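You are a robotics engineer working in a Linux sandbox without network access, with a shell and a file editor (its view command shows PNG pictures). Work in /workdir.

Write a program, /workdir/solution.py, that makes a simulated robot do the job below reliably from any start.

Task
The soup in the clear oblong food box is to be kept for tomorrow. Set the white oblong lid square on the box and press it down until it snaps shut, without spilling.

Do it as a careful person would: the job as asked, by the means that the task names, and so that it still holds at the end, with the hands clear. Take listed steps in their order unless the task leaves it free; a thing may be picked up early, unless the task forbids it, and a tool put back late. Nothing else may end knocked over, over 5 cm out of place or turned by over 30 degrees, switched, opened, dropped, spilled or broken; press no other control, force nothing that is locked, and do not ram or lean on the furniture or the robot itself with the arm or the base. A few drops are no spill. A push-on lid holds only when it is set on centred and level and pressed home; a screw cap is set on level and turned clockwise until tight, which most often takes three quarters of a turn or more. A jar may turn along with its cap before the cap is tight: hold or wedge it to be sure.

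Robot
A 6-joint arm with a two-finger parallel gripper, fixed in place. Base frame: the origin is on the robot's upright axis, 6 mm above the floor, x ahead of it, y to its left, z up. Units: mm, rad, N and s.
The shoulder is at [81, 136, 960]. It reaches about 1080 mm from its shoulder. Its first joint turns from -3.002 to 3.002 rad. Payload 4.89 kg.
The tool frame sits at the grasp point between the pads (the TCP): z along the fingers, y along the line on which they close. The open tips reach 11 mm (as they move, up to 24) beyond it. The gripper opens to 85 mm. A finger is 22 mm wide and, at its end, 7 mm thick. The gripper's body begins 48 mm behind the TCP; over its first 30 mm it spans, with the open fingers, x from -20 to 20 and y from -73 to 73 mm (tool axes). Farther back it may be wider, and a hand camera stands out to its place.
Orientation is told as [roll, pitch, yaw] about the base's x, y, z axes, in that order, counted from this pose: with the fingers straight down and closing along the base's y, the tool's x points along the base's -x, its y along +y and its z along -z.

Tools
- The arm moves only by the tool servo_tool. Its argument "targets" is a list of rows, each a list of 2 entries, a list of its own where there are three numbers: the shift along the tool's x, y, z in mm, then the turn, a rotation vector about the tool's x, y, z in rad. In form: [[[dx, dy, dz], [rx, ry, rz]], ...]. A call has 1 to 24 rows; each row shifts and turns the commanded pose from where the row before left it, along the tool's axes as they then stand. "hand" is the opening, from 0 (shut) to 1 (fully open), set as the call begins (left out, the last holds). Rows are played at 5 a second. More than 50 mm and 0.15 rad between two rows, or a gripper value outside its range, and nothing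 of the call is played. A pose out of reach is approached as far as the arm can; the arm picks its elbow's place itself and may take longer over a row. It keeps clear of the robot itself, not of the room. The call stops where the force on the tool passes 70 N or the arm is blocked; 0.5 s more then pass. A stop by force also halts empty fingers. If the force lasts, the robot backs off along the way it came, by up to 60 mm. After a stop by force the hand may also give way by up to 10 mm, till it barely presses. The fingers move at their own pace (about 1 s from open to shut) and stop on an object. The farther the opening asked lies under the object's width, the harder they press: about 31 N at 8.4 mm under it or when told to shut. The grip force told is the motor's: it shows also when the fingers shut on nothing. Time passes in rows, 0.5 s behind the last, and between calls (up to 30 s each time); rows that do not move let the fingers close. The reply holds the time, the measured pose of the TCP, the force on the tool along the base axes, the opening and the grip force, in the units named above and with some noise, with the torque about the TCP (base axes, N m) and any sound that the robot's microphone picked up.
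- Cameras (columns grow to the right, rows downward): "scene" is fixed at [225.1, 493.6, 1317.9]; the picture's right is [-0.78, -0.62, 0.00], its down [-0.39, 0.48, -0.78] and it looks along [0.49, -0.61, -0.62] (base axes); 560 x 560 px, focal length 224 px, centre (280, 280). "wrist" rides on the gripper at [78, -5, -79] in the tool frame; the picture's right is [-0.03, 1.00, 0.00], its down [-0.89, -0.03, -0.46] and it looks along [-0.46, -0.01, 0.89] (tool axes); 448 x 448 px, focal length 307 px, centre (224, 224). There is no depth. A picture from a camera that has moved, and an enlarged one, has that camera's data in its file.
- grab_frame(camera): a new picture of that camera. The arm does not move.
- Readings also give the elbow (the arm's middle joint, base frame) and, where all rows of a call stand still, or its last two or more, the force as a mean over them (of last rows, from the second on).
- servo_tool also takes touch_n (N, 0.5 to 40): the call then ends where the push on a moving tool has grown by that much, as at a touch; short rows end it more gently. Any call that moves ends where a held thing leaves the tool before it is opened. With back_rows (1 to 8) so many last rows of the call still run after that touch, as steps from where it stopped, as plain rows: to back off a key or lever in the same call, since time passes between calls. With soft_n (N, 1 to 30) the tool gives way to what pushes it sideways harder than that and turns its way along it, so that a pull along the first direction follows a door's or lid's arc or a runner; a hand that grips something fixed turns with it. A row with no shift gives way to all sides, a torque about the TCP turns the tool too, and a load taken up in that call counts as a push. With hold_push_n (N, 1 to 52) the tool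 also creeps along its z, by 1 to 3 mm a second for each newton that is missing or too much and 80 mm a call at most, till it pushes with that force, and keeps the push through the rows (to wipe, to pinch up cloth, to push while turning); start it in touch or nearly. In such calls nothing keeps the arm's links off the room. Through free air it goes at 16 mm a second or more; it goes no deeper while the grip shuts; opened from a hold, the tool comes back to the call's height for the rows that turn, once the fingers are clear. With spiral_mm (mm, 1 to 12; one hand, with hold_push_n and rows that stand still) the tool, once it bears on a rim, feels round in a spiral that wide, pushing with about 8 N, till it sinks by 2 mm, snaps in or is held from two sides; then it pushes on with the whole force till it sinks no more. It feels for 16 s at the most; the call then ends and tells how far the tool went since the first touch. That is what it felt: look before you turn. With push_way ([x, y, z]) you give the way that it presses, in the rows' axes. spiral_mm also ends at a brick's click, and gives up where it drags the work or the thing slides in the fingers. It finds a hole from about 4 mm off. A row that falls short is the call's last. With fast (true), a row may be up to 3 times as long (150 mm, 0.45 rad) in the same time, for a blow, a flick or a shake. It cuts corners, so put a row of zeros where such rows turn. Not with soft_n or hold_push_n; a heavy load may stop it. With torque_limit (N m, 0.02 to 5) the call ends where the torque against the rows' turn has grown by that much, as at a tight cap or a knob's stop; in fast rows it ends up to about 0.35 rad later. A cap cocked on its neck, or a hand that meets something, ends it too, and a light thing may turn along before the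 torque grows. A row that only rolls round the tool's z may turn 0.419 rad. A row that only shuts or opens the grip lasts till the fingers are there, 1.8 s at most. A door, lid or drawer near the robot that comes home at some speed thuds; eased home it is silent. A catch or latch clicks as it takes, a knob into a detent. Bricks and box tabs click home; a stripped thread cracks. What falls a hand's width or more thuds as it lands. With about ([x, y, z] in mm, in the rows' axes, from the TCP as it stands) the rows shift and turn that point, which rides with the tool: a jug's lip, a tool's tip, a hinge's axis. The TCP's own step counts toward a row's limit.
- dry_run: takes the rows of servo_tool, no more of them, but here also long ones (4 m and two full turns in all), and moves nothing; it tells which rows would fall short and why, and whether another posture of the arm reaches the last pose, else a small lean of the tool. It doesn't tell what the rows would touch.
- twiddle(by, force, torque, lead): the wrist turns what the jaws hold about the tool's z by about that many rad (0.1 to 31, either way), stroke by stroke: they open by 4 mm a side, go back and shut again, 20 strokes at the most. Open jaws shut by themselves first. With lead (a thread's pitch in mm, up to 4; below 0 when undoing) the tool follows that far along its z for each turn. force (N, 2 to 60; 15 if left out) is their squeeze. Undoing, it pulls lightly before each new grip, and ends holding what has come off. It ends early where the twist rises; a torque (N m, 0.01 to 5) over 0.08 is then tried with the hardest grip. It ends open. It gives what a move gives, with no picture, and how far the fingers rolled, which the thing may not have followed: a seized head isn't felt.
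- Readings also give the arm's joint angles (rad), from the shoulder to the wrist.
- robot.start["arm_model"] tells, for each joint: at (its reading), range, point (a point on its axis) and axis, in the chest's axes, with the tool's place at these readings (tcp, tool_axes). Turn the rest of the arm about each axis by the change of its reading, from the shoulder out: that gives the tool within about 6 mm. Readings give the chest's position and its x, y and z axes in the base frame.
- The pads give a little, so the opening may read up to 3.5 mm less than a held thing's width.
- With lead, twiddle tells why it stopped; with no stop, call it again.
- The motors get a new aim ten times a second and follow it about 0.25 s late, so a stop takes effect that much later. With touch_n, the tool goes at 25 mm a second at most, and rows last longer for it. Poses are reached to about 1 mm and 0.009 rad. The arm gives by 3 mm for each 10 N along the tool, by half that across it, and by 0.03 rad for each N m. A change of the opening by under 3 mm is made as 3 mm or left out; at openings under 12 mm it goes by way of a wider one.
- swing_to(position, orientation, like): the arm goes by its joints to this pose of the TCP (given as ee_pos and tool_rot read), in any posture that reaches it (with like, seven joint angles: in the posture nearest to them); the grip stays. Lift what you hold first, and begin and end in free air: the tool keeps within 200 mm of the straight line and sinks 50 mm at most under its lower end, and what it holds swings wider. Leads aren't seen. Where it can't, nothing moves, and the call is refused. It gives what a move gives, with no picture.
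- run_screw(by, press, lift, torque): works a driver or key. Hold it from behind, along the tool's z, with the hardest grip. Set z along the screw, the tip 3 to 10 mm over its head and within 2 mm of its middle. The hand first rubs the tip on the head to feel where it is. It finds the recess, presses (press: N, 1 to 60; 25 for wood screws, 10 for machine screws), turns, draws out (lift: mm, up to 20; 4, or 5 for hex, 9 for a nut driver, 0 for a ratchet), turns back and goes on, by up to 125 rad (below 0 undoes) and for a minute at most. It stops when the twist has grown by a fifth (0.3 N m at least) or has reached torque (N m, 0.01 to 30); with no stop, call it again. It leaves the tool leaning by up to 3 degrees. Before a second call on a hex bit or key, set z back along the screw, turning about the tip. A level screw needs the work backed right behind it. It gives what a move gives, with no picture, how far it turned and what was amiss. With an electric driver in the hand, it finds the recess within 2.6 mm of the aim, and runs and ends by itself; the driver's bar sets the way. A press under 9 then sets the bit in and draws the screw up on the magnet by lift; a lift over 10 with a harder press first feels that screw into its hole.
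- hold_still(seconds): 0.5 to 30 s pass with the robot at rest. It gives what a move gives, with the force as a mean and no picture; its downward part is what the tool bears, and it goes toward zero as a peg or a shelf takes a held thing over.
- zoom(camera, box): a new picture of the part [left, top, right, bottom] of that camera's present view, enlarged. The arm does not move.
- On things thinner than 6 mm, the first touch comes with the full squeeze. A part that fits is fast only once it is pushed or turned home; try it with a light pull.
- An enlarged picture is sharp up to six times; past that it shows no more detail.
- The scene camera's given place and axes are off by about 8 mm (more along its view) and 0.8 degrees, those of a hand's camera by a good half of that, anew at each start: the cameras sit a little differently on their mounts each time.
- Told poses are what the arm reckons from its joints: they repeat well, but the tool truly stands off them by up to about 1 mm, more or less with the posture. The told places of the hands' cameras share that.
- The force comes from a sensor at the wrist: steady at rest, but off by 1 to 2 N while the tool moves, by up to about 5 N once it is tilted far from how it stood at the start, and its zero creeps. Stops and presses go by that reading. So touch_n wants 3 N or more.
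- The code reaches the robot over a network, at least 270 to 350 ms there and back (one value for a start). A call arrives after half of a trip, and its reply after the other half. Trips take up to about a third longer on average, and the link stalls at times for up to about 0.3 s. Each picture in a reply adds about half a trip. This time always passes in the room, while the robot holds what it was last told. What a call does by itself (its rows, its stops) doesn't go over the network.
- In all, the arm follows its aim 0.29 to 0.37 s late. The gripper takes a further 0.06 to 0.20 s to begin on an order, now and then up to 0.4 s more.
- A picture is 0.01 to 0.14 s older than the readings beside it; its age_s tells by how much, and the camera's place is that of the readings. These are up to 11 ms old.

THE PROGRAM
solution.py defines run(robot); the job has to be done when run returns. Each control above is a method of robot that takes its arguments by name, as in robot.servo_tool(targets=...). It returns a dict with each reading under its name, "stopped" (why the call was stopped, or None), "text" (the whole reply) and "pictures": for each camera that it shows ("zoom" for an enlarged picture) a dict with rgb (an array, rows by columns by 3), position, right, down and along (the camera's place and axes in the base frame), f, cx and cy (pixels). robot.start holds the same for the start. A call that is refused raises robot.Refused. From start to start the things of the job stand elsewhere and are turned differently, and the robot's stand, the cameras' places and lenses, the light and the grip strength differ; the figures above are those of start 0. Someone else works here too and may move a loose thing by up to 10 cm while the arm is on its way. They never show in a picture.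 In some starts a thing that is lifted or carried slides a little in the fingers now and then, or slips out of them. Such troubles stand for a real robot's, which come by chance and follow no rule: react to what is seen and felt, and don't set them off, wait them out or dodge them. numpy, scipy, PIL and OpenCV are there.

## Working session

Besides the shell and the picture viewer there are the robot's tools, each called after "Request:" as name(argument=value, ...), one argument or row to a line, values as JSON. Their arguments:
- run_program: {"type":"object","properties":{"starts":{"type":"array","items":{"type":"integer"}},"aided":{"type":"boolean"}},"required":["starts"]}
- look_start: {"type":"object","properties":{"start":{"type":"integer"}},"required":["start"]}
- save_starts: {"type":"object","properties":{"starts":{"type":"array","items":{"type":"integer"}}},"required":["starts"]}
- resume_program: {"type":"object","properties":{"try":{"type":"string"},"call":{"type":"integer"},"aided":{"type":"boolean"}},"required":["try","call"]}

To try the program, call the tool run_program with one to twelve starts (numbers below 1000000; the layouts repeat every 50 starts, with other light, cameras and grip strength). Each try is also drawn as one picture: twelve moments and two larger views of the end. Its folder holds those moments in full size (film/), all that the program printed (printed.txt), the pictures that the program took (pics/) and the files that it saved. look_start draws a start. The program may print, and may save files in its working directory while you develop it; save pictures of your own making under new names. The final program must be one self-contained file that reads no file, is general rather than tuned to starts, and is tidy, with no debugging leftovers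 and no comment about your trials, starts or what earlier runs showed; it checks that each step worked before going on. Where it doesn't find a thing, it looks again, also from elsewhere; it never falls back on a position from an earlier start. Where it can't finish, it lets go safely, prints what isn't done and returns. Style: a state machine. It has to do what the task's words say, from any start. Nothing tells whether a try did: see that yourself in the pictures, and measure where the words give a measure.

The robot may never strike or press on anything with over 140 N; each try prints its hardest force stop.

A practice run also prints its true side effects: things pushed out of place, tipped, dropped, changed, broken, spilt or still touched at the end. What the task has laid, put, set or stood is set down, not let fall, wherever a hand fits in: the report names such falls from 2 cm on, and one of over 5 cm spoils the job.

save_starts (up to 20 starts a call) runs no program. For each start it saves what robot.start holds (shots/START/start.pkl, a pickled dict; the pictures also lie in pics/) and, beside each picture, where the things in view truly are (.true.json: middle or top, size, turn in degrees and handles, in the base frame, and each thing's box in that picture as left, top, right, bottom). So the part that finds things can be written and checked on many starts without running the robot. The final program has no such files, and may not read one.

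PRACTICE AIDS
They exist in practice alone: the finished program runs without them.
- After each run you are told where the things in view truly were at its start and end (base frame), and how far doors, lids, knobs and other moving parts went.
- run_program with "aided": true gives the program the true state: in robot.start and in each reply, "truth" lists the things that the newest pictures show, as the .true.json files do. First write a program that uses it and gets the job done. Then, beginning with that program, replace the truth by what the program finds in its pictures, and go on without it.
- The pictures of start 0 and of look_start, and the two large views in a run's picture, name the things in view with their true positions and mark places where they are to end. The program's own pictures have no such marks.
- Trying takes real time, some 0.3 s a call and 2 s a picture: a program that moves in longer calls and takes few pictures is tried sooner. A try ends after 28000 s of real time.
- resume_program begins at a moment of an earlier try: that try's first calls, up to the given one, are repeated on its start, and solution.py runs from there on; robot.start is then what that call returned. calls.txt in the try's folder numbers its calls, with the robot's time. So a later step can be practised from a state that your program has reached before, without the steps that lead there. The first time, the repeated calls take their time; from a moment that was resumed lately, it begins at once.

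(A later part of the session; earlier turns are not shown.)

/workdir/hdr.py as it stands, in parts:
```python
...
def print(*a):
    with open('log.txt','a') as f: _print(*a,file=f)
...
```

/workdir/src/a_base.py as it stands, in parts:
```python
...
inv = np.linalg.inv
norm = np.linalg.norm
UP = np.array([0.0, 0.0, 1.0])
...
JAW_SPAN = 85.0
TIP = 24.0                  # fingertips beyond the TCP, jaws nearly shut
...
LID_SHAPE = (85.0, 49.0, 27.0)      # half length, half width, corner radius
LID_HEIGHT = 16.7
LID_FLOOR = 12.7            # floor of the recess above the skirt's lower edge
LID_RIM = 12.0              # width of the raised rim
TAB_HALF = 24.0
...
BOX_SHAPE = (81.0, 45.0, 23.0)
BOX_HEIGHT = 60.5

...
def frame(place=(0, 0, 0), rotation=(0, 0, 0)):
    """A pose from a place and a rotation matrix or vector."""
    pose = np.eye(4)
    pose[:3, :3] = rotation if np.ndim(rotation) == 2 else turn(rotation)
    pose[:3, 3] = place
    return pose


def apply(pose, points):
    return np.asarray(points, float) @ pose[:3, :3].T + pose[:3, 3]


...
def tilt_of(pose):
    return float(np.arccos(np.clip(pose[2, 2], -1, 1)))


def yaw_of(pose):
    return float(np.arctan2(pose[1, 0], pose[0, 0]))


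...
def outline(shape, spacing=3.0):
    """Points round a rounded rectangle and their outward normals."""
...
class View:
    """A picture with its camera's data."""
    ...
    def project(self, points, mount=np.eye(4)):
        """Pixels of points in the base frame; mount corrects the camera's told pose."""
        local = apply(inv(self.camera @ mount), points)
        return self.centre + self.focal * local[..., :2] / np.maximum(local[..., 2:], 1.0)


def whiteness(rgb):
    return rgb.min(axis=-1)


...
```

Request:
run_program(
  starts=[50,2,53,6,13,17,20,27],
  aided=true,
)

```text
start 50: the program ran to its end; ended at 36 s after 17 calls; force stops 0; side effects: none; picture: runs/014_start50/film.png
truly, at the start (base frame, mm): food box middle [908.0, 376.0, 784.0], turned -163.0 degrees; lid middle [906.0, -103.0, 767.0], turned -87.0 degrees
truly, at the end (base frame, mm): food box middle [908.0, 376.0, 784.0], turned -163.0 degrees; lid middle [906.0, -103.0, 767.0], turned -87.0 degrees; chocolate pretzel rod middle [1175.0, 207.0, 813.0], turned -112.0 degrees; chocolate bean bowl middle [1148.0, 240.0, 792.0], turned -85.0 degrees; pumpkin sugar cookie middle [1326.0, -80.0, 763.0], turned -75.0 degrees; chocolate pretzel rod middle [1191.0, 223.0, 814.0], turned -86.0 degrees; swirl marshmallow middle [1250.0, 172.0, 795.0], turned -84.0 degrees; candy corn middle [1108.0, 285.0, 773.0], turned 5.0 degrees; chocolate pretzel rod middle [1128.0, 281.0, 813.0], turned -98.0 degrees; chocolate bean middle [1093.0, 295.0, 776.0], turned -100.0 degrees

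start 2: the program ran to its end; ended at 35 s after 17 calls; force stops 0; side effects: none; picture: runs/014_start2/film.png
truly, at the start (base frame, mm): food box middle [994.0, 293.0, 793.0], turned -83.0 degrees
truly, at the end (base frame, mm): food box middle [994.0, 293.0, 793.0], turned -83.0 degrees; lid middle [934.0, -146.0, 776.0], turned -110.0 degrees; chocolate pretzel rod middle [1194.0, 37.0, 821.0], turned -119.0 degrees; chocolate bean bowl middle [1171.0, 74.0, 801.0], turned -92.0 degrees; chocolate pretzel rod middle [1211.0, 52.0, 823.0], turned -93.0 degrees; candy corn middle [1137.0, 124.0, 781.0], turned -2.0 degrees; chocolate pretzel rod middle [1157.0, 117.0, 822.0], turned -105.0 degrees; candy corn middle [1141.0, 136.0, 780.0], turned -5.0 degrees; tongs middle [1191.0, -403.0, 777.0], turned -36.0 degrees; chocolate pretzel rod middle [1217.0, 79.0, 823.0], turned -101.0 degrees; candy corn middle [1163.0, 133.0, 773.0], turned 32.0 degrees; chocolate pretzel rod middle [1211.0, 99.0, 825.0], turned -86.0 degrees; candy corn middle [1150.0, 152.0, 784.0], turned 36.0 degrees; candy corn middle [1130.0, 161.0, 784.0], turned -117.0 degrees; candy corn middle [1142.0, 155.0, 778.0], turned -112.0 degrees; candy corn middle [1164.0, 146.0, 780.0], turned 28.0 degrees

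start 53: the program ran to its end; ended at 34 s after 17 calls; force stops 0; side effects: none; picture: runs/014_start53/film.png
truly, at the start (base frame, mm): food box middle [970.0, 306.0, 780.0], turned 93.0 degrees; lid middle [963.0, -130.0, 764.0], turned -75.0 degrees
truly, at the end (base frame, mm): food box middle [970.0, 306.0, 780.0], turned 93.0 degrees; lid middle [963.0, -130.0, 764.0], turned -75.0 degrees; foil-wrapped chocolate middle [1192.0, 129.0, 768.0], turned -53.0 degrees; foil-wrapped chocolate middle [1210.0, 121.0, 768.0], turned -114.0 degrees; pumpkin sugar cookie middle [1325.0, -83.0, 759.0], turned -83.0 degrees; chocolate pretzel rod middle [1195.0, 182.0, 809.0], turned -113.0 degrees; chocolate bean bowl middle [1169.0, 216.0, 789.0], turned -86.0 degrees; chocolate pretzel rod middle [1212.0, 198.0, 811.0], turned -88.0 degrees; swirl marshmallow middle [1270.0, 145.0, 792.0], turned -86.0 degrees; moon sugar cookie middle [1373.0, -138.0, 759.0], turned -48.0 degrees; white coated pretzel middle [1299.0, 115.0, 774.0], turned 9.0 degrees; chocolate pretzel rod middle [1151.0, 257.0, 810.0], turned -100.0 degrees; candy corn middle [1131.0, 262.0, 769.0], turned 3.0 degrees; chocolate pretzel rod middle [1214.0, 225.0, 811.0], turned -96.0 degrees; pumpkin sugar cookie middle [1377.0, -4.0, 777.0], turned -82.0 degrees; candy corn middle [1133.0, 275.0, 768.0], turned 0.0 degrees

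start 6: the program ran to its end; ended at 33 s after 17 calls; force stops 0; side effects: none; picture: runs/014_start6/film.png
truly, at the start (base frame, mm): food box middle [828.0, -66.0, 790.0], turned 165.0 degrees
truly, at the end (base frame, mm): food box middle [828.0, -66.0, 790.0], turned 165.0 degrees; lid middle [866.0, -308.0, 773.0], turned -102.0 degrees; tongs middle [1047.0, -521.0, 774.0], turned -58.0 degrees; chocolate bean bowl middle [1136.0, 14.0, 798.0], turned -93.0 degrees; pumpkin sugar cookie middle [1280.0, -252.0, 769.0], turned -99.0 degrees; candy corn middle [1103.0, 64.0, 778.0], turned -4.0 degrees; chocolate bean middle [1089.0, 76.0, 782.0], turned -109.0 degrees

start 13: the program ran to its end; ended at 33 s after 17 calls; force stops 0; side effects: none; picture: runs/014_start13/film.png
truly, at the start (base frame, mm): food box middle [930.0, 96.0, 786.0], turned 87.0 degrees
truly, at the end (base frame, mm): food box middle [930.0, 96.0, 786.0], turned 87.0 degrees; lid middle [904.0, -154.0, 770.0], turned -69.0 degrees; moon sugar cookie middle [1264.0, -165.0, 765.0], turned -61.0 degrees; chocolate pretzel rod middle [1141.0, 135.0, 815.0], turned -115.0 degrees; foil-wrapped chocolate middle [1194.0, 85.0, 773.0], turned 53.0 degrees; chocolate bean bowl middle [1117.0, 170.0, 795.0], turned -88.0 degrees; foil-wrapped chocolate middle [1187.0, 114.0, 773.0], turned 41.0 degrees; chocolate pretzel rod middle [1158.0, 151.0, 817.0], turned -89.0 degrees; swirl marshmallow middle [1214.0, 96.0, 798.0], turned -87.0 degrees; chocolate pretzel middle [1221.0, 89.0, 785.0], turned 56.0 degrees; tongs middle [1212.0, -425.0, 771.0], turned -29.0 degrees; white coated pretzel middle [1243.0, 66.0, 780.0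], turned 8.0 degrees; white coated pretzel middle [1222.0, 93.0, 777.0], turned -18.0 degrees; chocolate pretzel middle [1222.0, 93.0, 768.0], turned -88.0 degrees; chocolate pretzel rod middle [1099.0, 211.0, 816.0], turned -101.0 degrees; pumpkin sugar cookie middle [1313.0, -141.0, 765.0], turned -96.0 degrees

start 17: the program ran to its end; ended at 34 s after 17 calls; force stops 0; side effects: none; picture: runs/014_start17/film.png
truly, at the start (base frame, mm): food box middle [844.0, 194.0, 794.0], turned 137.0 degrees
truly, at the end (base frame, mm): food box middle [844.0, 194.0, 794.0], turned 137.0 degrees; lid middle [922.0, -131.0, 777.0], turned -116.0 degrees; chocolate bean bowl middle [1127.0, 110.0, 802.0], turned -91.0 degrees; chocolate pretzel rod middle [1167.0, 89.0, 825.0], turned -93.0 degrees; moon sugar cookie middle [1239.0, -207.0, 773.0], turned -104.0 degrees; pumpkin sugar cookie middle [1258.0, -136.0, 773.0], turned -139.0 degrees; chocolate pretzel rod middle [1112.0, 153.0, 823.0], turned -105.0 degrees; chocolate pretzel rod middle [1172.0, 116.0, 825.0], turned -100.0 degrees; chocolate pretzel rod middle [1166.0, 136.0, 827.0], turned -85.0 degrees; candy corn middle [1104.0, 188.0, 786.0], turned 37.0 degrees; candy corn middle [1119.0, 183.0, 782.0], turned 28.0 degrees; candy corn middle [1096.0, 191.0, 779.0], turned -111.0 degrees; tongs middle [1155.0, -442.0, 779.0], turned -4.0 degrees; foil-wrapped chocolate middle [1136.0, 179.0, 781.0], turned -164.0 degrees; pumpkin sugar cookie middle [1295.0, -223.0, 773.0], turned -139.0 degrees; candy corn middle [1122.0, 193.0, 779.0], turned -171.0 degrees

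start 20: the program ran to its end; ended at 35 s after 17 calls; force stops 0; side effects: none; picture: runs/014_start20/film.png
truly, at the start (base frame, mm): food box middle [869.0, 358.0, 796.0], turned 169.0 degrees
truly, at the end (base frame, mm): food box middle [869.0, 358.0, 796.0], turned 169.0 degrees; lid middle [876.0, -88.0, 779.0], turned -138.0 degrees; tongs middle [1156.0, -316.0, 781.0], turned 50.0 degrees; chocolate bean bowl middle [1117.0, 233.0, 804.0], turned -84.0 degrees; foil-wrapped chocolate middle [1191.0, 183.0, 783.0], turned 45.0 degrees; swirl marshmallow middle [1219.0, 166.0, 807.0], turned -83.0 degrees; moon sugar cookie middle [1303.0, -58.0, 775.0], turned -101.0 degrees; candy corn middle [1084.0, 308.0, 788.0], turned 44.0 degrees; candy corn middle [1064.0, 314.0, 788.0], turned -109.0 degrees; candy corn middle [1076.0, 310.0, 781.0], turned -104.0 degrees; candy corn middle [1100.0, 304.0, 784.0], turned 36.0 degrees

start 27: the program ran to its end; ended at 32 s after 17 calls; force stops 0; side effects: none; picture: runs/014_start27/film.png
truly, at the start (base frame, mm): food box middle [869.0, 89.0, 788.0], turned -149.0 degrees; lid middle [858.0, -86.0, 771.0], turned -54.0 degrees
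truly, at the end (base frame, mm): food box middle [869.0, 89.0, 788.0], turned -149.0 degrees; lid middle [858.0, -86.0, 771.0], turned -54.0 degrees; chocolate pretzel rod middle [1153.0, 175.0, 817.0], turned -111.0 degrees; chocolate bean bowl middle [1126.0, 209.0, 796.0], turned -85.0 degrees; tongs middle [1143.0, -366.0, 773.0], turned -41.0 degrees; candy corn middle [1086.0, 254.0, 777.0], turned 5.0 degrees; chocolate pretzel rod middle [1169.0, 192.0, 818.0], turned -86.0 degrees; chocolate pretzel rod middle [1106.0, 249.0, 817.0], turned -98.0 degrees; candy corn middle [1088.0, 267.0, 776.0], turned 2.0 degrees; swirl marshmallow middle [1228.0, 141.0, 799.0], turned -84.0 degrees; candy corn middle [1095.0, 283.0, 779.0], turned 44.0 degrees; candy corn middle [1075.0, 291.0, 779.0], turned -109.0 degrees; candy corn middle [1087.0, 286.0, 773.0], turned -104.0 degrees; candy corn middle [1110.0, 280.0, 776.0], turned 35.0 degrees
```

```bash
cd /workdir; cat > t2.py <<'E'
import pickle,glob,numpy as np,cv2
from PIL import Image
ims=[]
for f in sorted(glob.glob('runs/*/views.pkl')):
    o=pickle.load(open(f,'rb')); print(f,end=' ')
    last={}
    for v in o:
        for n,t in v['truth'].items():
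            if last.get(n)!=t['centre']: print((v['t'],n,t['centre'],t['yaw']),end='')
            last[n]=t['centre']
        if 'reach' in v.get('text',''): print('REACH')
    print()
    ims+= [o[3]['pic']['rgb'][30:350,64:384],o[4]['pic']['rgb'][30:350,64:384],o[6]['pic']['rgb'][30:350,64:384]]
print(o[3]['keys'])
Image.fromarray(np.vstack([np.hstack(ims[i*6:i*6+6]) for i in range(len(ims)//6)])).save('pics/m.png')
E
python3 t2.py
```

```text
runs/014_start13/views.pkl (0, 'food box', [930.0, 96.0, 786.0], 87.0)(17.3, 'lid', [904.0, -154.0, 770.0], -69.0)
runs/014_start17/views.pkl (0, 'food box', [844.0, 194.0, 794.0], 137.0)(17.6, 'lid', [922.0, -131.0, 777.0], -116.0)
runs/014_start2/views.pkl (0, 'food box', [994.0, 293.0, 793.0], -83.0)(18.8, 'lid', [934.0, -146.0, 776.0], -110.0)
runs/014_start20/views.pkl (0, 'food box', [869.0, 358.0, 796.0], 169.0)(18.2, 'lid', [876.0, -88.0, 779.0], -138.0)
runs/014_start27/views.pkl (0, 'food box', [869.0, 89.0, 788.0], -149.0)(0, 'lid', [858.0, -86.0, 771.0], -54.0)
runs/014_start50/views.pkl (0, 'food box', [908.0, 376.0, 784.0], -163.0)(0, 'lid', [906.0, -103.0, 767.0], -87.0)
runs/014_start53/views.pkl (0, 'food box', [970.0, 306.0, 780.0], 93.0)(0, 'lid', [963.0, -130.0, 764.0], -75.0)
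runs/014_start6/views.pkl (0, 'food box', [828.0, -66.0, 790.0], 165.0)(3.8, 'lid', [866.0, -308.0, 773.0], -102.0)
['stopped', 'text', 'taken', 'truth', 'pictures']
```

View /workdir/pics/m.png

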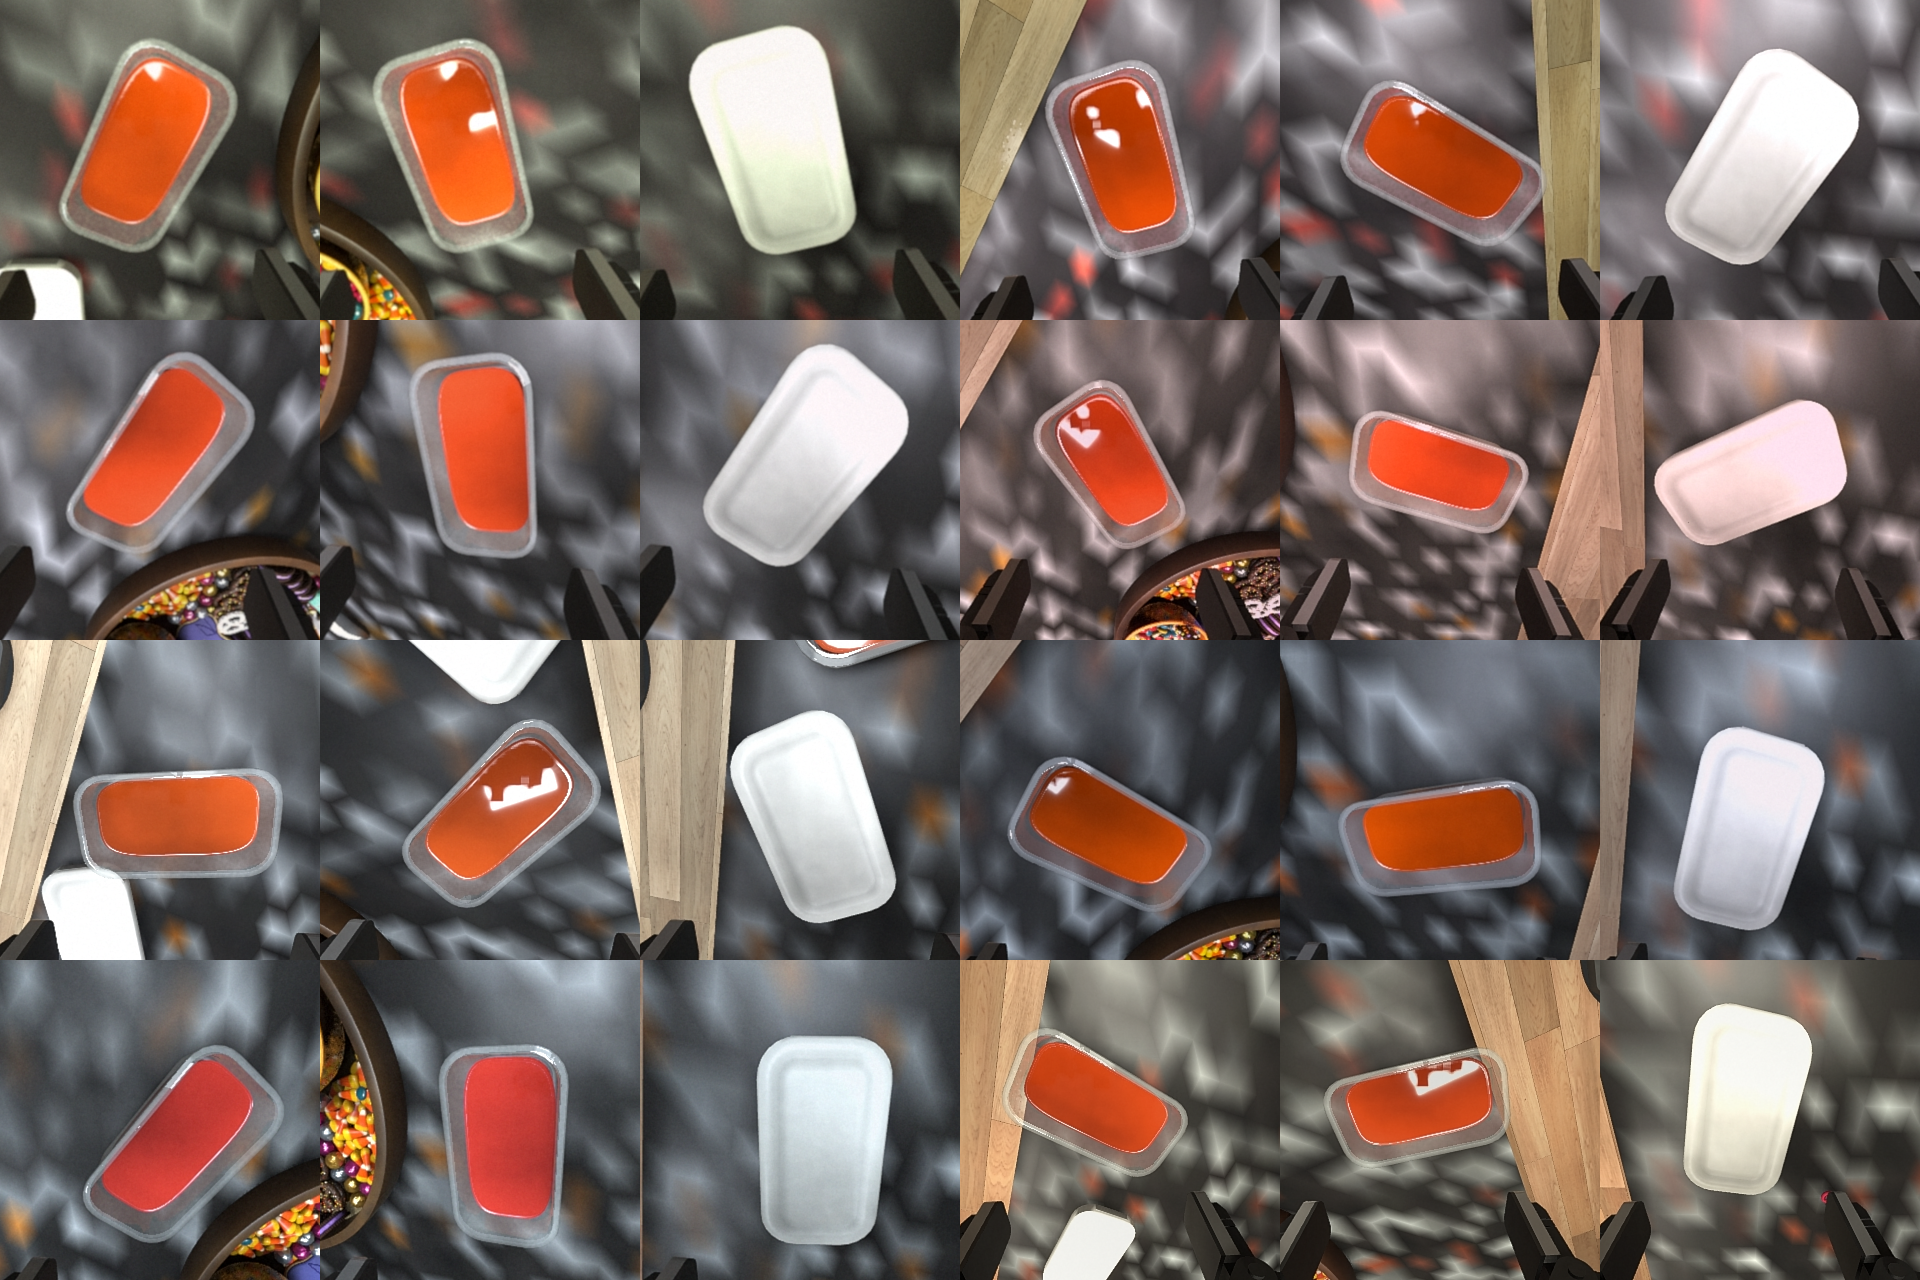

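```bash
cd /workdir; cat > src/b_fit.py <<'E'
LID_OUTLINE = outline(LID_SHAPE)
BOX_OUTLINE = outline(BOX_SHAPE)


def lid_contour(eye):
    """Points and normals of the lid's silhouette from an eye in its frame, without the tabs."""
    points, normals = LID_OUTLINE
    keep = np.abs(points[:, 1]) > TAB_HALF + 3
    points, normals = points[keep], normals[keep]
    wall_seen = np.sum((eye - points) * normals, axis=1) > 0
    return points + np.outer(wall_seen != (eye[2] > 0), UP * LID_EDGE), normals


def box_contour(eye):
    """Points and normals of the outer edge of the box's rim."""
    points, normals = BOX_OUTLINE
    wall_seen = np.sum((eye - points) * normals, axis=1) > 0
    return points - np.outer(wall_seen, UP * BOX_FLANGE), normals


def clear_pixels(view):
    """Mask of the pixels that the gripper does not cover."""
    mask = np.zeros(view.rgb.shape[:2], np.uint8)
    mask[4:-4, 4:-4] = 1
    if view.tool is not None:
        half = view.gap / 2
        tip = TIP - 13 * (view.gap / JAW_SPAN) ** 2
        for side in (-1, 1):
            for sections in ([(tip + 4, 14, half - 5, half + 12), (-15, 16, half - 5, half + 22)],
                             [(-8, 19, half - 4, half + 24), (-45, 21, -2, 75)]):
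                corners = [(sx * x, side * y, z) for z, x, *ys in sections for sx in (-1, 1) for y in ys]
                pixels = view.project(apply(view.tool, corners)).astype(np.int32)
                cv2.fillConvexPoly(mask, cv2.convexHull(pixels), 0)
    return mask


def sample(image, pixels, order=1):
    return map_coordinates(image, [pixels[..., 1], pixels[..., 0]], order=order, mode="nearest")


class Tracer:
    """Fits a contour that is brighter inside than outside to one view."""

    def __init__(self, view, contour, least_step):
        self.view, self.contour, self.least_step = view, contour, least_step
        self.clear = clear_pixels(view)
        grey = whiteness(cv2.GaussianBlur(view.rgb, (0, 0), 0.8))
        sharp = cv2.GaussianBlur(grey, (0, 0), 0.7) - cv2.GaussianBlur(grey, (0, 0), 4.0)
        self.slope = np.gradient(sharp)[::-1]

    def trace(self, pose):
        """The contour's points, their pixels and outward directions in the picture."""
        points, normals = self.contour(apply(inv(pose), self.view.camera[:3, 3]))
        pixels = self.view.project(apply(pose, points))
        along = self.view.project(apply(pose, points + np.cross(UP, normals))) - pixels
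        outward = along[:, ::-1] * [1, -1] / np.maximum(norm(along, axis=1, keepdims=True), 1e-9)
        beyond = self.view.project(apply(pose, points + normals)) - pixels
        outward *= np.sign(np.sum(outward * beyond, axis=1, keepdims=True))
        seen = sample(self.clear, pixels, 0) > 0
        return points[seen], pixels[seen], outward[seen]

    def fall(self, pixels, outward):
        """How sharply the brightness falls outward at these pixels."""
        return -sum(sample(self.slope[k], pixels) * outward[..., k] for k in (0, 1))

    def edges(self, pose, span):
        """Contour points with the edge that lies within span pixels of each; and how many were tried."""
        points, pixels, outward = self.trace(pose)
        steps = np.arange(-span, span + 0.1, 0.5)
        line = pixels[:, None] + steps[:, None] * outward[:, None]
        along = outward[:, None, ::-1] * [1, -1]
        fall = np.mean([self.fall(line + k * along, outward[:, None]) for k in (-1.5, 0, 1.5)], axis=0)
        fall = gaussian_filter1d(fall, 1.0, axis=1, mode="nearest")
        rows, best = np.arange(len(fall)), fall[:, 1:-1].argmax(axis=1) + 1
        before, peak, after = (fall[rows, best + k] for k in (-1, 0, 1))
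        found = (peak > self.least_step) & (peak > before) & (peak > after)
        offset = steps[best] + 0.25 * (after - before) / np.maximum(2 * peak - before - after, 1e-6)
        return points[found], (pixels + offset[:, None] * outward)[found], outward[found], len(points)

    def fit(self, guess, spread, spans):
        """The best pose within about spread of a guess, and the share of the contour that bears it out."""
        x = np.zeros(6)

        def pose_of(x):
            return guess @ frame(*np.split(x * spread, 2))

        def misses(x):
            return np.sum((self.view.project(apply(pose_of(x), points)) - pixels) * outward, axis=1)

        for span in spans:
            points, pixels, outward, tried = self.edges(pose_of(x), span)
            if len(points) < 12:
                return guess, 0.0
            for scale in (span / 2, span / 5):
                weight = 2 / np.sqrt(1 + (misses(x) / scale) ** 2)
                x = least_squares(lambda x: np.r_[misses(x) * weight, x], x, method="lm").x
        return pose_of(x), np.sum(np.abs(misses(x)) < 1.2) / max(tried, 40)


def fit_box(view, guess):
    """The box's pose in a view, from a guess that lies over the soup's middle."""
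    tracer = Tracer(view, box_contour, 0.8)
    eye = view.camera[:3, 3]
    soup = guess[:3, 3] - UP * (BOX_HEIGHT - 30)
    shifts = np.stack(np.meshgrid(*[np.arange(-6, 6.1, 1.5)] * 2), axis=-1).reshape(-1, 1, 2)
    trials = []
    for far, high, yaw in itertools.product(np.arange(0.88, 1.13, 0.02), (16, 24, 32, 40), (-0.03, 0, 0.03)):
        pose = frame(eye + far * (soup - eye) + UP * high, UP * (yaw_of(guess) + yaw))
        _, pixels, outward = tracer.trace(pose)
        scores = np.clip(tracer.fall(pixels + shifts, outward), -1, 3).sum(axis=1)
        shift = shifts[scores.argmax(), 0] * apply(inv(view.camera), pose[:3, 3])[2] / view.focal
        trials.append((scores.max(), frame(view.camera[:3, :2] @ shift) @ pose))
    trials.sort(key=lambda trial: -trial[0])
    fits = [tracer.fit(pose, [10, 10, 10, 0.01, 0.01, 0.1], (4, 3, 2.5)) for _, pose in trials[:5]]
    return max(fits, key=lambda fit: fit[1])


def fit_lid(view, guess):
    """The lid's pose in a view, from a guess of it that may lack the tilt."""
    tracer = Tracer(view, lid_contour, 2.0)
    best = guess, 0.0
    for lean in [(0, 0), (0.5, 0), (-0.5, 0), (0, 0.4), (0, -0.4), (0.4, 0.3), (-0.4, 0.3), (0.4, -0.3), (-0.4, -0.3)]:
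        fit = tracer.fit(guess @ frame(rotation=[*lean, 0]), [20, 20, 20, 0.1, 0.1, 0.3], (24, 16, 8, 4, 3))
        best = max(best, fit, key=lambda fit: fit[1])
        if best[1] > 0.92:
            break
    return best


E
sed -i 's/^LID_FLOOR = /LID_EDGE = 15.5             # height at which its top edge is rounded off\nLID_FLOOR = /; s/^BOX_HEIGHT = 60.5/BOX_HEIGHT = 60.5\nBOX_FLANGE = 3.0            # height of the outer face of its rim/' src/a_base.py
cat src/a_base.py src/b_fit.py - > t3.py <<'E'
import pickle,glob,time
R={'box':[],'lid':[]}
for f in sorted(glob.glob('runs/014*/views.pkl')):
    o=pickle.load(open(f,'rb')); print(f[9:-10],end=' ')
    for v in o[2:]:
        view=View(v['pic'],v['tool'],v['gap']); t0=time.time()
        g=(spot_box if v['tag']=='box' else spot_lid)(view,760)
        if not g: print('none',end=' '); continue
        pose,q=(fit_box if v['tag']=='box' else fit_lid)(view,g[0])
        t=v['truth'].get('food box' if v['tag']=='box' else 'lid')
        c=apply(pose,[0,0,-30.2 if v['tag']=='box' else 8.3])
        print(f"{q:.2f}",t and np.round(c-t['centre']).astype(int),f"{np.degrees(tilt_of(pose)):.1f}",end='|')
        R[v['tag']].append((f,v,pose,q))
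    print()
pickle.dump(R,open('fits.pkl','wb'))
E
python3 t3.py | sed 's/  */ /g'
```

```text
start13 0.99 [ 3 -2 -4] 0.6|0.89 [-1 -4 -2] 0.5|0.99 [ 4 2 -3] 0.3|1.00 [ 2 -3 -4] 2.1|1.00 [-2 -3 -4] 2.1|1.00 [ 4 2 -4] 4.4|0.98 [ 3 -4 -4] 3.2|0.90 [ 2 -4 -4] 4.1|
start17 0.99 [ 8 1 -3] 0.3|0.96 [ 5 -5 -3] 1.1|0.89 [ 1 6 -2] 1.0|1.00 [ 8 -2 -2] 4.0|1.00 [ 2 -7 -2] 4.0|1.00 [ 3 6 -1] 3.6|0.98 [ 6 0 -1] 4.2|0.98 [ 6 0 -1] 3.9|
start2 0.97 [ 3 1 -9] 0.8|0.98 [ 1 1 -9] 0.5|0.92 [ 3 1 -9] 1.1|1.00 [ 2 -1 -9] 5.0|1.00 [-2 0 -9] 3.5|1.00 [ 1 0 -8] 3.8|0.83 [ 0 0 -8] 4.6|0.84 [ 0 -1 -8] 4.0|
start20 1.00 [ 3 5 -4] 0.3|0.99 [ 6 -1 -3] 0.1|1.00 [-3 6 -3] 0.7|1.00 [ 6 3 -4] 3.3|1.00 [ 5 -4 -3] 4.0|1.00 [ 1 7 -2] 4.2|0.96 [ 7 3 -2] 3.6|0.95 [ 7 3 -2] 3.3|
start27 1.00 [-4 1 11] 0.3|0.81 [ 0 5 11] 0.9|0.97 [-3 -5 12] 0.3|1.00 [-4 3 13] 3.3|1.00 [ 1 5 13] 3.0|1.00 [-4 -2 12] 4.2|0.97 [-4 2 14] 2.8|0.97 [-4 2 12] 4.4|
start50 1.00 [12 7 -5] 0.6|0.93 [10 -7 -6] 0.6|0.98 [-2 13 -7] 0.6|1.00 [13 1 -7] 4.3|1.00 [ 5 -12 -6] 2.5|1.00 [ 4 12 -6] 4.2|0.91 [13 2 -6] 5.3|0.88 [13 1 -6] 4.5|
start53 0.97 [-1 -1 9] 0.2|0.98 [-2 -1 10] 0.9|0.91 [-2 0 11] 0.8|0.97 [0 1 8] 6.3|1.00 [-1 -1 10] 3.1|0.99 [0 1 9] 4.5|0.92 [-1 0 9] 4.7|0.92 [-1 0 9] 5.2|
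start6 0.99 [-2 1 -7] 0.5|0.99 [ 0 1 -7] 0.9|0.97 [-1 0 -7] 1.0|1.00 [ 0 1 -6] 4.1|1.00 [ 0 1 -4] 2.1|1.00 [-1 1 -5] 4.2|0.90 [ 0 1 -4] 4.7|0.88 [ 0 1 -5] 4.1|
```

```bash
cd /workdir && ls && cat src/a_base.py
```

```text
fits.pkl
hdr.py
lg.sh
mont.py
ov.py
ov2.py
pics
runs
shots
solution.py
src
start0
t1.py
t2.py
t3.py
"""Set the white lid on the soup box and press it until it snaps shut.

The lid is wider than the jaws, so it is pinched by its raised rim, one finger in
the recess of its top. It fits the box with about half a millimetre of play, so it is
led on as by hand: the end tab is laid against the box, then one long side is hooked
over the box's rim, and then the lid is levelled, lowered, let go and pressed.

Poses are 4x4 matrices in mm. The lid's frame lies in the middle of its skirt's lower
edge, x toward the tab on which it stands, z out of its top. The box's frame lies in
the middle of its rim, x along its length, z up.
"""
import itertools

import cv2
import numpy as np
from scipy.ndimage import gaussian_filter1d, map_coordinates
from scipy.optimize import least_squares
from scipy.spatial.transform import Rotation

inv = np.linalg.inv
norm = np.linalg.norm

UP = np.array([0.0, 0.0, 1.0])
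FINGERS_DOWN = np.diag([-1.0, 1.0, -1.0])
JAW_SPAN = 85.0
TIP = 24.0                  # fingertips beyond the TCP, jaws nearly shut
FINGER_HALF = 11.0
USUAL_TABLE = 760.0         # only to aim the first look; heights are then measured

LID_SHAPE = (85.0, 49.0, 27.0)      # half length, half width, corner radius
LID_HEIGHT = 16.7
LID_EDGE = 15.5             # height at which its top edge is rounded off
LID_FLOOR = 12.7            # floor of the recess above the skirt's lower edge
LID_RIM = 12.0              # width of the raised rim
TAB_HALF = 24.0
TAB_DROP = 9.3
BOX_SHAPE = (81.0, 45.0, 23.0)
BOX_HEIGHT = 60.5
BOX_FLANGE = 3.0            # height of the outer face of its rim


# ---------------------------------------------------------------- geometry

def turn(vector):
    return Rotation.from_rotvec(vector).as_matrix()


def frame(place=(0, 0, 0), rotation=(0, 0, 0)):
    """A pose from a place and a rotation matrix or vector."""
    pose = np.eye(4)
    pose[:3, :3] = rotation if np.ndim(rotation) == 2 else turn(rotation)
    pose[:3, 3] = place
    return pose


def apply(pose, points):
    return np.asarray(points, float) @ pose[:3, :3].T + pose[:3, 3]


def raised(pose, height):
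    return frame(UP * height) @ pose


def about(point, vector):
    """The motion that turns by a rotation vector about a point."""
    return frame(point, vector) @ frame(-np.asarray(point, float))


def difference(a, b):
    """Shift and rotation vector from pose a to pose b, in a's axes."""
    step = inv(a) @ b
    return np.r_[step[:3, 3], Rotation.from_matrix(step[:3, :3]).as_rotvec()]


def tilt_of(pose):
    return float(np.arccos(np.clip(pose[2, 2], -1, 1)))


def yaw_of(pose):
    return float(np.arctan2(pose[1, 0], pose[0, 0]))


def wrap(angle):
    return (angle + np.pi) % (2 * np.pi) - np.pi


def outline(shape, spacing=3.0):
    """Points round a rounded rectangle and their outward normals."""
    a, b, r = shape
    points, normals = [], []
    for k, (sx, sy) in enumerate([(1, 1), (-1, 1), (-1, -1), (1, -1)]):
        corner = np.array([sx * (a - r), sy * (b - r), 0.0])
        for angle in (k + (np.arange(14) + 0.5) / 14) * np.pi / 2:
            normals.append([np.cos(angle), np.sin(angle), 0.0])
            points.append(corner + r * np.array(normals[-1]))
        normal = turn(UP * (k + 1) * np.pi / 2)[:, 0]
        length = 2 * ((b if k % 2 else a) - r)
        count = int(length / spacing)
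        for along in (np.arange(count) + 0.5) / count * length:
            normals.append(normal)
            points.append(corner + r * normal + along * np.cross(UP, normal))
    return np.array(points), np.array(normals)


# ---------------------------------------------------------------- the arm

class Arm:
    """Absolute moves on top of servo_tool, and a model of what the arm reaches."""

    STILL = [[0.0, 0.0, 0.0], [0.0, 0.0, 0.0]]

    def __init__(self, robot):
        self.robot = robot
        self.reply = robot.start
        self.aim = self.pose
        model = robot.start["arm_model"]
        point, axis = np.array(model["point"]), np.array(model["axis"])
        self.shoulder = point[0] + robot.start["chest position"]
        self.offset = (point[5] - point[0]) @ axis[1]
        self.length = sum(norm(np.cross(point[b] - point[a], axis[1])) for a, b in ((1, 3), (3, 4)))
        self.wrist = abs((point[6] - point[5]) @ axis[5])
        self.hand = abs((model["tcp"] - point[5]) @ axis[6])
        self.roll_limit = model["range"][6][1]

    @property
    def pose(self):
        rotation = Rotation.from_euler("xyz", self.reply["tool_rot"]).as_matrix()
        return frame(self.reply["ee_pos"], rotation @ FINGERS_DOWN)

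    @property
    def gap(self):
        return self.reply["finger_gap"]

    def heard(self, sound):
        return any(line.startswith("heard") and sound in line for line in self.reply["text"].splitlines())

    def heading(self, pose):
        """The first joint's angle at a pose, and the wrist's place from the shoulder."""
        wrist = pose[:3, 3] - self.hand * pose[:3, 2] - self.shoulder
        aside = np.arcsin(min(1.0, self.offset / norm(wrist[:2])))
        return np.arctan2(wrist[1], wrist[0]) - aside, wrist

    def slack(self, pose):
        """How many mm the arm has left at a pose; below zero it is out of reach."""
        heading, wrist = self.heading(pose)
        across = np.array([-np.sin(heading), np.cos(heading), 0.0])
        inward = np.cross(across, pose[:3, 2])
        inward /= norm(inward)
        if np.arccos(np.clip(inward @ pose[:3, 0], -1, 1)) > self.roll_limit - 0.15:
            return -1000.0
        return self.length - norm(wrist + self.wrist * inward - self.offset * across)

    def bearing(self, point):
        return np.arctan2(point[1] - self.shoulder[1], point[0] - self.shoulder[0])

    def pointing_at(self, point, distance, yaw, lean=0.0):
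        """The tool aimed down at a point, leaning back no more than reach requires."""
        axis = turn(UP * self.bearing(point))[:, 1]
        for angle in np.arange(lean, 1.0, 0.02):
            pose = frame(point, turn(-angle * axis) @ turn(UP * yaw) @ FINGERS_DOWN) @ frame([0, 0, -distance])
            if self.slack(pose) > 15:
                break
        return pose

    def _attitude(self, pose):
        """Lean (x, y) and yaw of a pose; between two such yaws the wrist meets no stop."""
        axis = np.cross(UP, -pose[:3, 2])
        lean = axis / max(norm(axis), 1e-9) * np.arctan2(norm(axis), -pose[2, 2])
        heading = self.heading(pose)[0]
        yaw = yaw_of(turn(-lean) @ pose[:3, :3] @ FINGERS_DOWN)
        return np.array([lean[0], lean[1], heading + wrap(yaw - heading)])

    def _path(self, goals, step, swing):
        path = [self.aim]
        for goal in goals:
            first = np.r_[path[-1][:3, 3], self._attitude(path[-1])]
            change = np.r_[goal[:3, 3], self._attitude(goal)] - first
            rows = int(np.ceil(max(norm(change[:3]) / step, (norm(change[3:5]) + abs(change[5])) / swing, 0.5)))
            for k in range(1, rows + 1):
                x = first + change * k / rows
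                path.append(frame(x[:3], turn([x[3], x[4], 0]) @ turn(UP * x[5]) @ FINGERS_DOWN))
        return path

    def move(self, *goals, step=45.0, swing=0.14, settle=1, **options):
        """Go through the poses; False if the robot stopped on the way."""
        path = self._path(goals, step, swing)
        path += [path[-1]] * settle
        for first in range(0, len(path) - 1, 24):
            part = path[first:first + 25]
            rows = [difference(a, b).round(5).reshape(2, 3).tolist() for a, b in zip(part, part[1:])]
            self.reply = self.robot.servo_tool(targets=rows, **options)
            error = difference(part[-1], self.pose)
            if self.reply["stopped"] or norm(error[:3]) > 3 or norm(error[3:]) > 0.03:
                self.aim = self.pose
                if self.reply["stopped"]:
                    return False
            else:
                self.aim = part[-1] @ frame(0.2 * error[:3], 0.2 * error[3:])
        return True

    def feel(self, goal, step=1.5, force=3.0):
        """Creep toward a pose; True if something was touched before it."""
        return not self.move(goal, step=step, touch_n=force)

    def set_gap(self, gap):
        self.reply = self.robot.servo_tool(targets=[self.STILL] * 2, hand=gap / JAW_SPAN)

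    def push_down(self, force):
        way = -self.aim[2, :3]
        self.reply = self.robot.servo_tool(targets=[self.STILL] * 8, hold_push_n=force, push_way=way.tolist())


# ---------------------------------------------------------------- finding things

class View:
    """A picture with its camera's data."""

    def __init__(self, picture, tool=None, gap=None):
        self.rgb = np.asarray(picture["rgb"], np.float32)
        axes = np.column_stack([picture["right"], picture["down"], picture["along"]])
        self.camera = frame(picture["position"], Rotation.from_matrix(axes).as_matrix())
        self.focal = picture["f"]
        self.centre = np.array([picture["cx"], picture["cy"]]) - 0.5
        self.tool, self.gap = tool, gap

    def project(self, points, mount=np.eye(4)):
        """Pixels of points in the base frame; mount corrects the camera's told pose."""
        local = apply(inv(self.camera @ mount), points)
        return self.centre + self.focal * local[..., :2] / np.maximum(local[..., 2:], 1.0)


def whiteness(rgb):
    return rgb.min(axis=-1)


def redness(rgb):
    return (rgb[..., 0] - rgb[..., 1:].max(axis=-1)) * 255 / (rgb[..., 0] + 60)


def find_patches(view, measure, levels, size, height, mount=np.eye(4)):
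    """Evenly coloured oblongs of about a size on a level plane, as (misfit, pose), best first."""
    cell = 2.5
    xs, ys = np.arange(450, 1300, cell), np.arange(-800, 900, cell)
    grid = np.stack([*np.meshgrid(xs, ys), np.full((len(ys), len(xs)), height)], axis=-1)
    pixels = view.project(grid, mount).astype(np.float32)
    plan = cv2.remap(measure(cv2.GaussianBlur(view.rgb, (0, 0), 0.7)), pixels, None, cv2.INTER_LINEAR)
    disc = cv2.getStructuringElement(cv2.MORPH_ELLIPSE, (11, 11))
    found = []
    for level in levels:
        mask = cv2.morphologyEx((plan > level).astype(np.uint8), cv2.MORPH_CLOSE, np.ones((3, 3)))
        mask = cv2.morphologyEx(mask, cv2.MORPH_OPEN, disc)
        for contour in cv2.findContours(mask, cv2.RETR_EXTERNAL, cv2.CHAIN_APPROX_SIMPLE)[0]:
            (x, y), sides, angle = cv2.minAreaRect(contour)
            ratio = np.log(np.maximum(np.sort(sides)[::-1], 1) * cell / size)
            if np.abs(ratio).max() > 0.6:
                continue
            inside = cv2.drawContours(np.zeros_like(mask), [contour], 0, 1, -1)
            ring = cv2.dilate(inside, disc, iterations=2) - cv2.dilate(inside, disc)
            core = plan[cv2.erode(inside, np.ones((5, 5))) > 0]
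            contrast = max(np.median(core) - np.median(plan[ring > 0]), 1.0)
            fill = cv2.contourArea(contour) / np.prod(sides)
            misfit = norm(ratio) + 2 * max(0.0, 0.88 - fill) + (core.std() + 10) / contrast
            yaw = np.radians(angle + (90 if sides[0] < sides[1] else 0))
            found.append((misfit, frame([xs[0] + x * cell, ys[0] + y * cell, height], UP * yaw)))
    best = []
    for misfit, pose in sorted(found, key=lambda entry: entry[0]):
        if norm(pose[:2, 3]) < 1200 and all(norm(pose[:2, 3] - other[:2, 3]) > 50 for _, other in best):
            best.append((misfit, pose))
    return best


def spot_lid(view, table, mount=np.eye(4), limit=0.75):
    patches = find_patches(view, whiteness, range(90, 250, 15), (175, 105), table + 15, mount)
    return [raised(pose, -10) for misfit, pose in patches if misfit < limit]


def spot_box(view, table, mount=np.eye(4), limit=0.9):
    patches = find_patches(view, redness, range(45, 180, 15), (140, 75), table + 30, mount)
    return [raised(pose, BOX_HEIGHT - 30) for misfit, pose in patches if misfit < limit]
```

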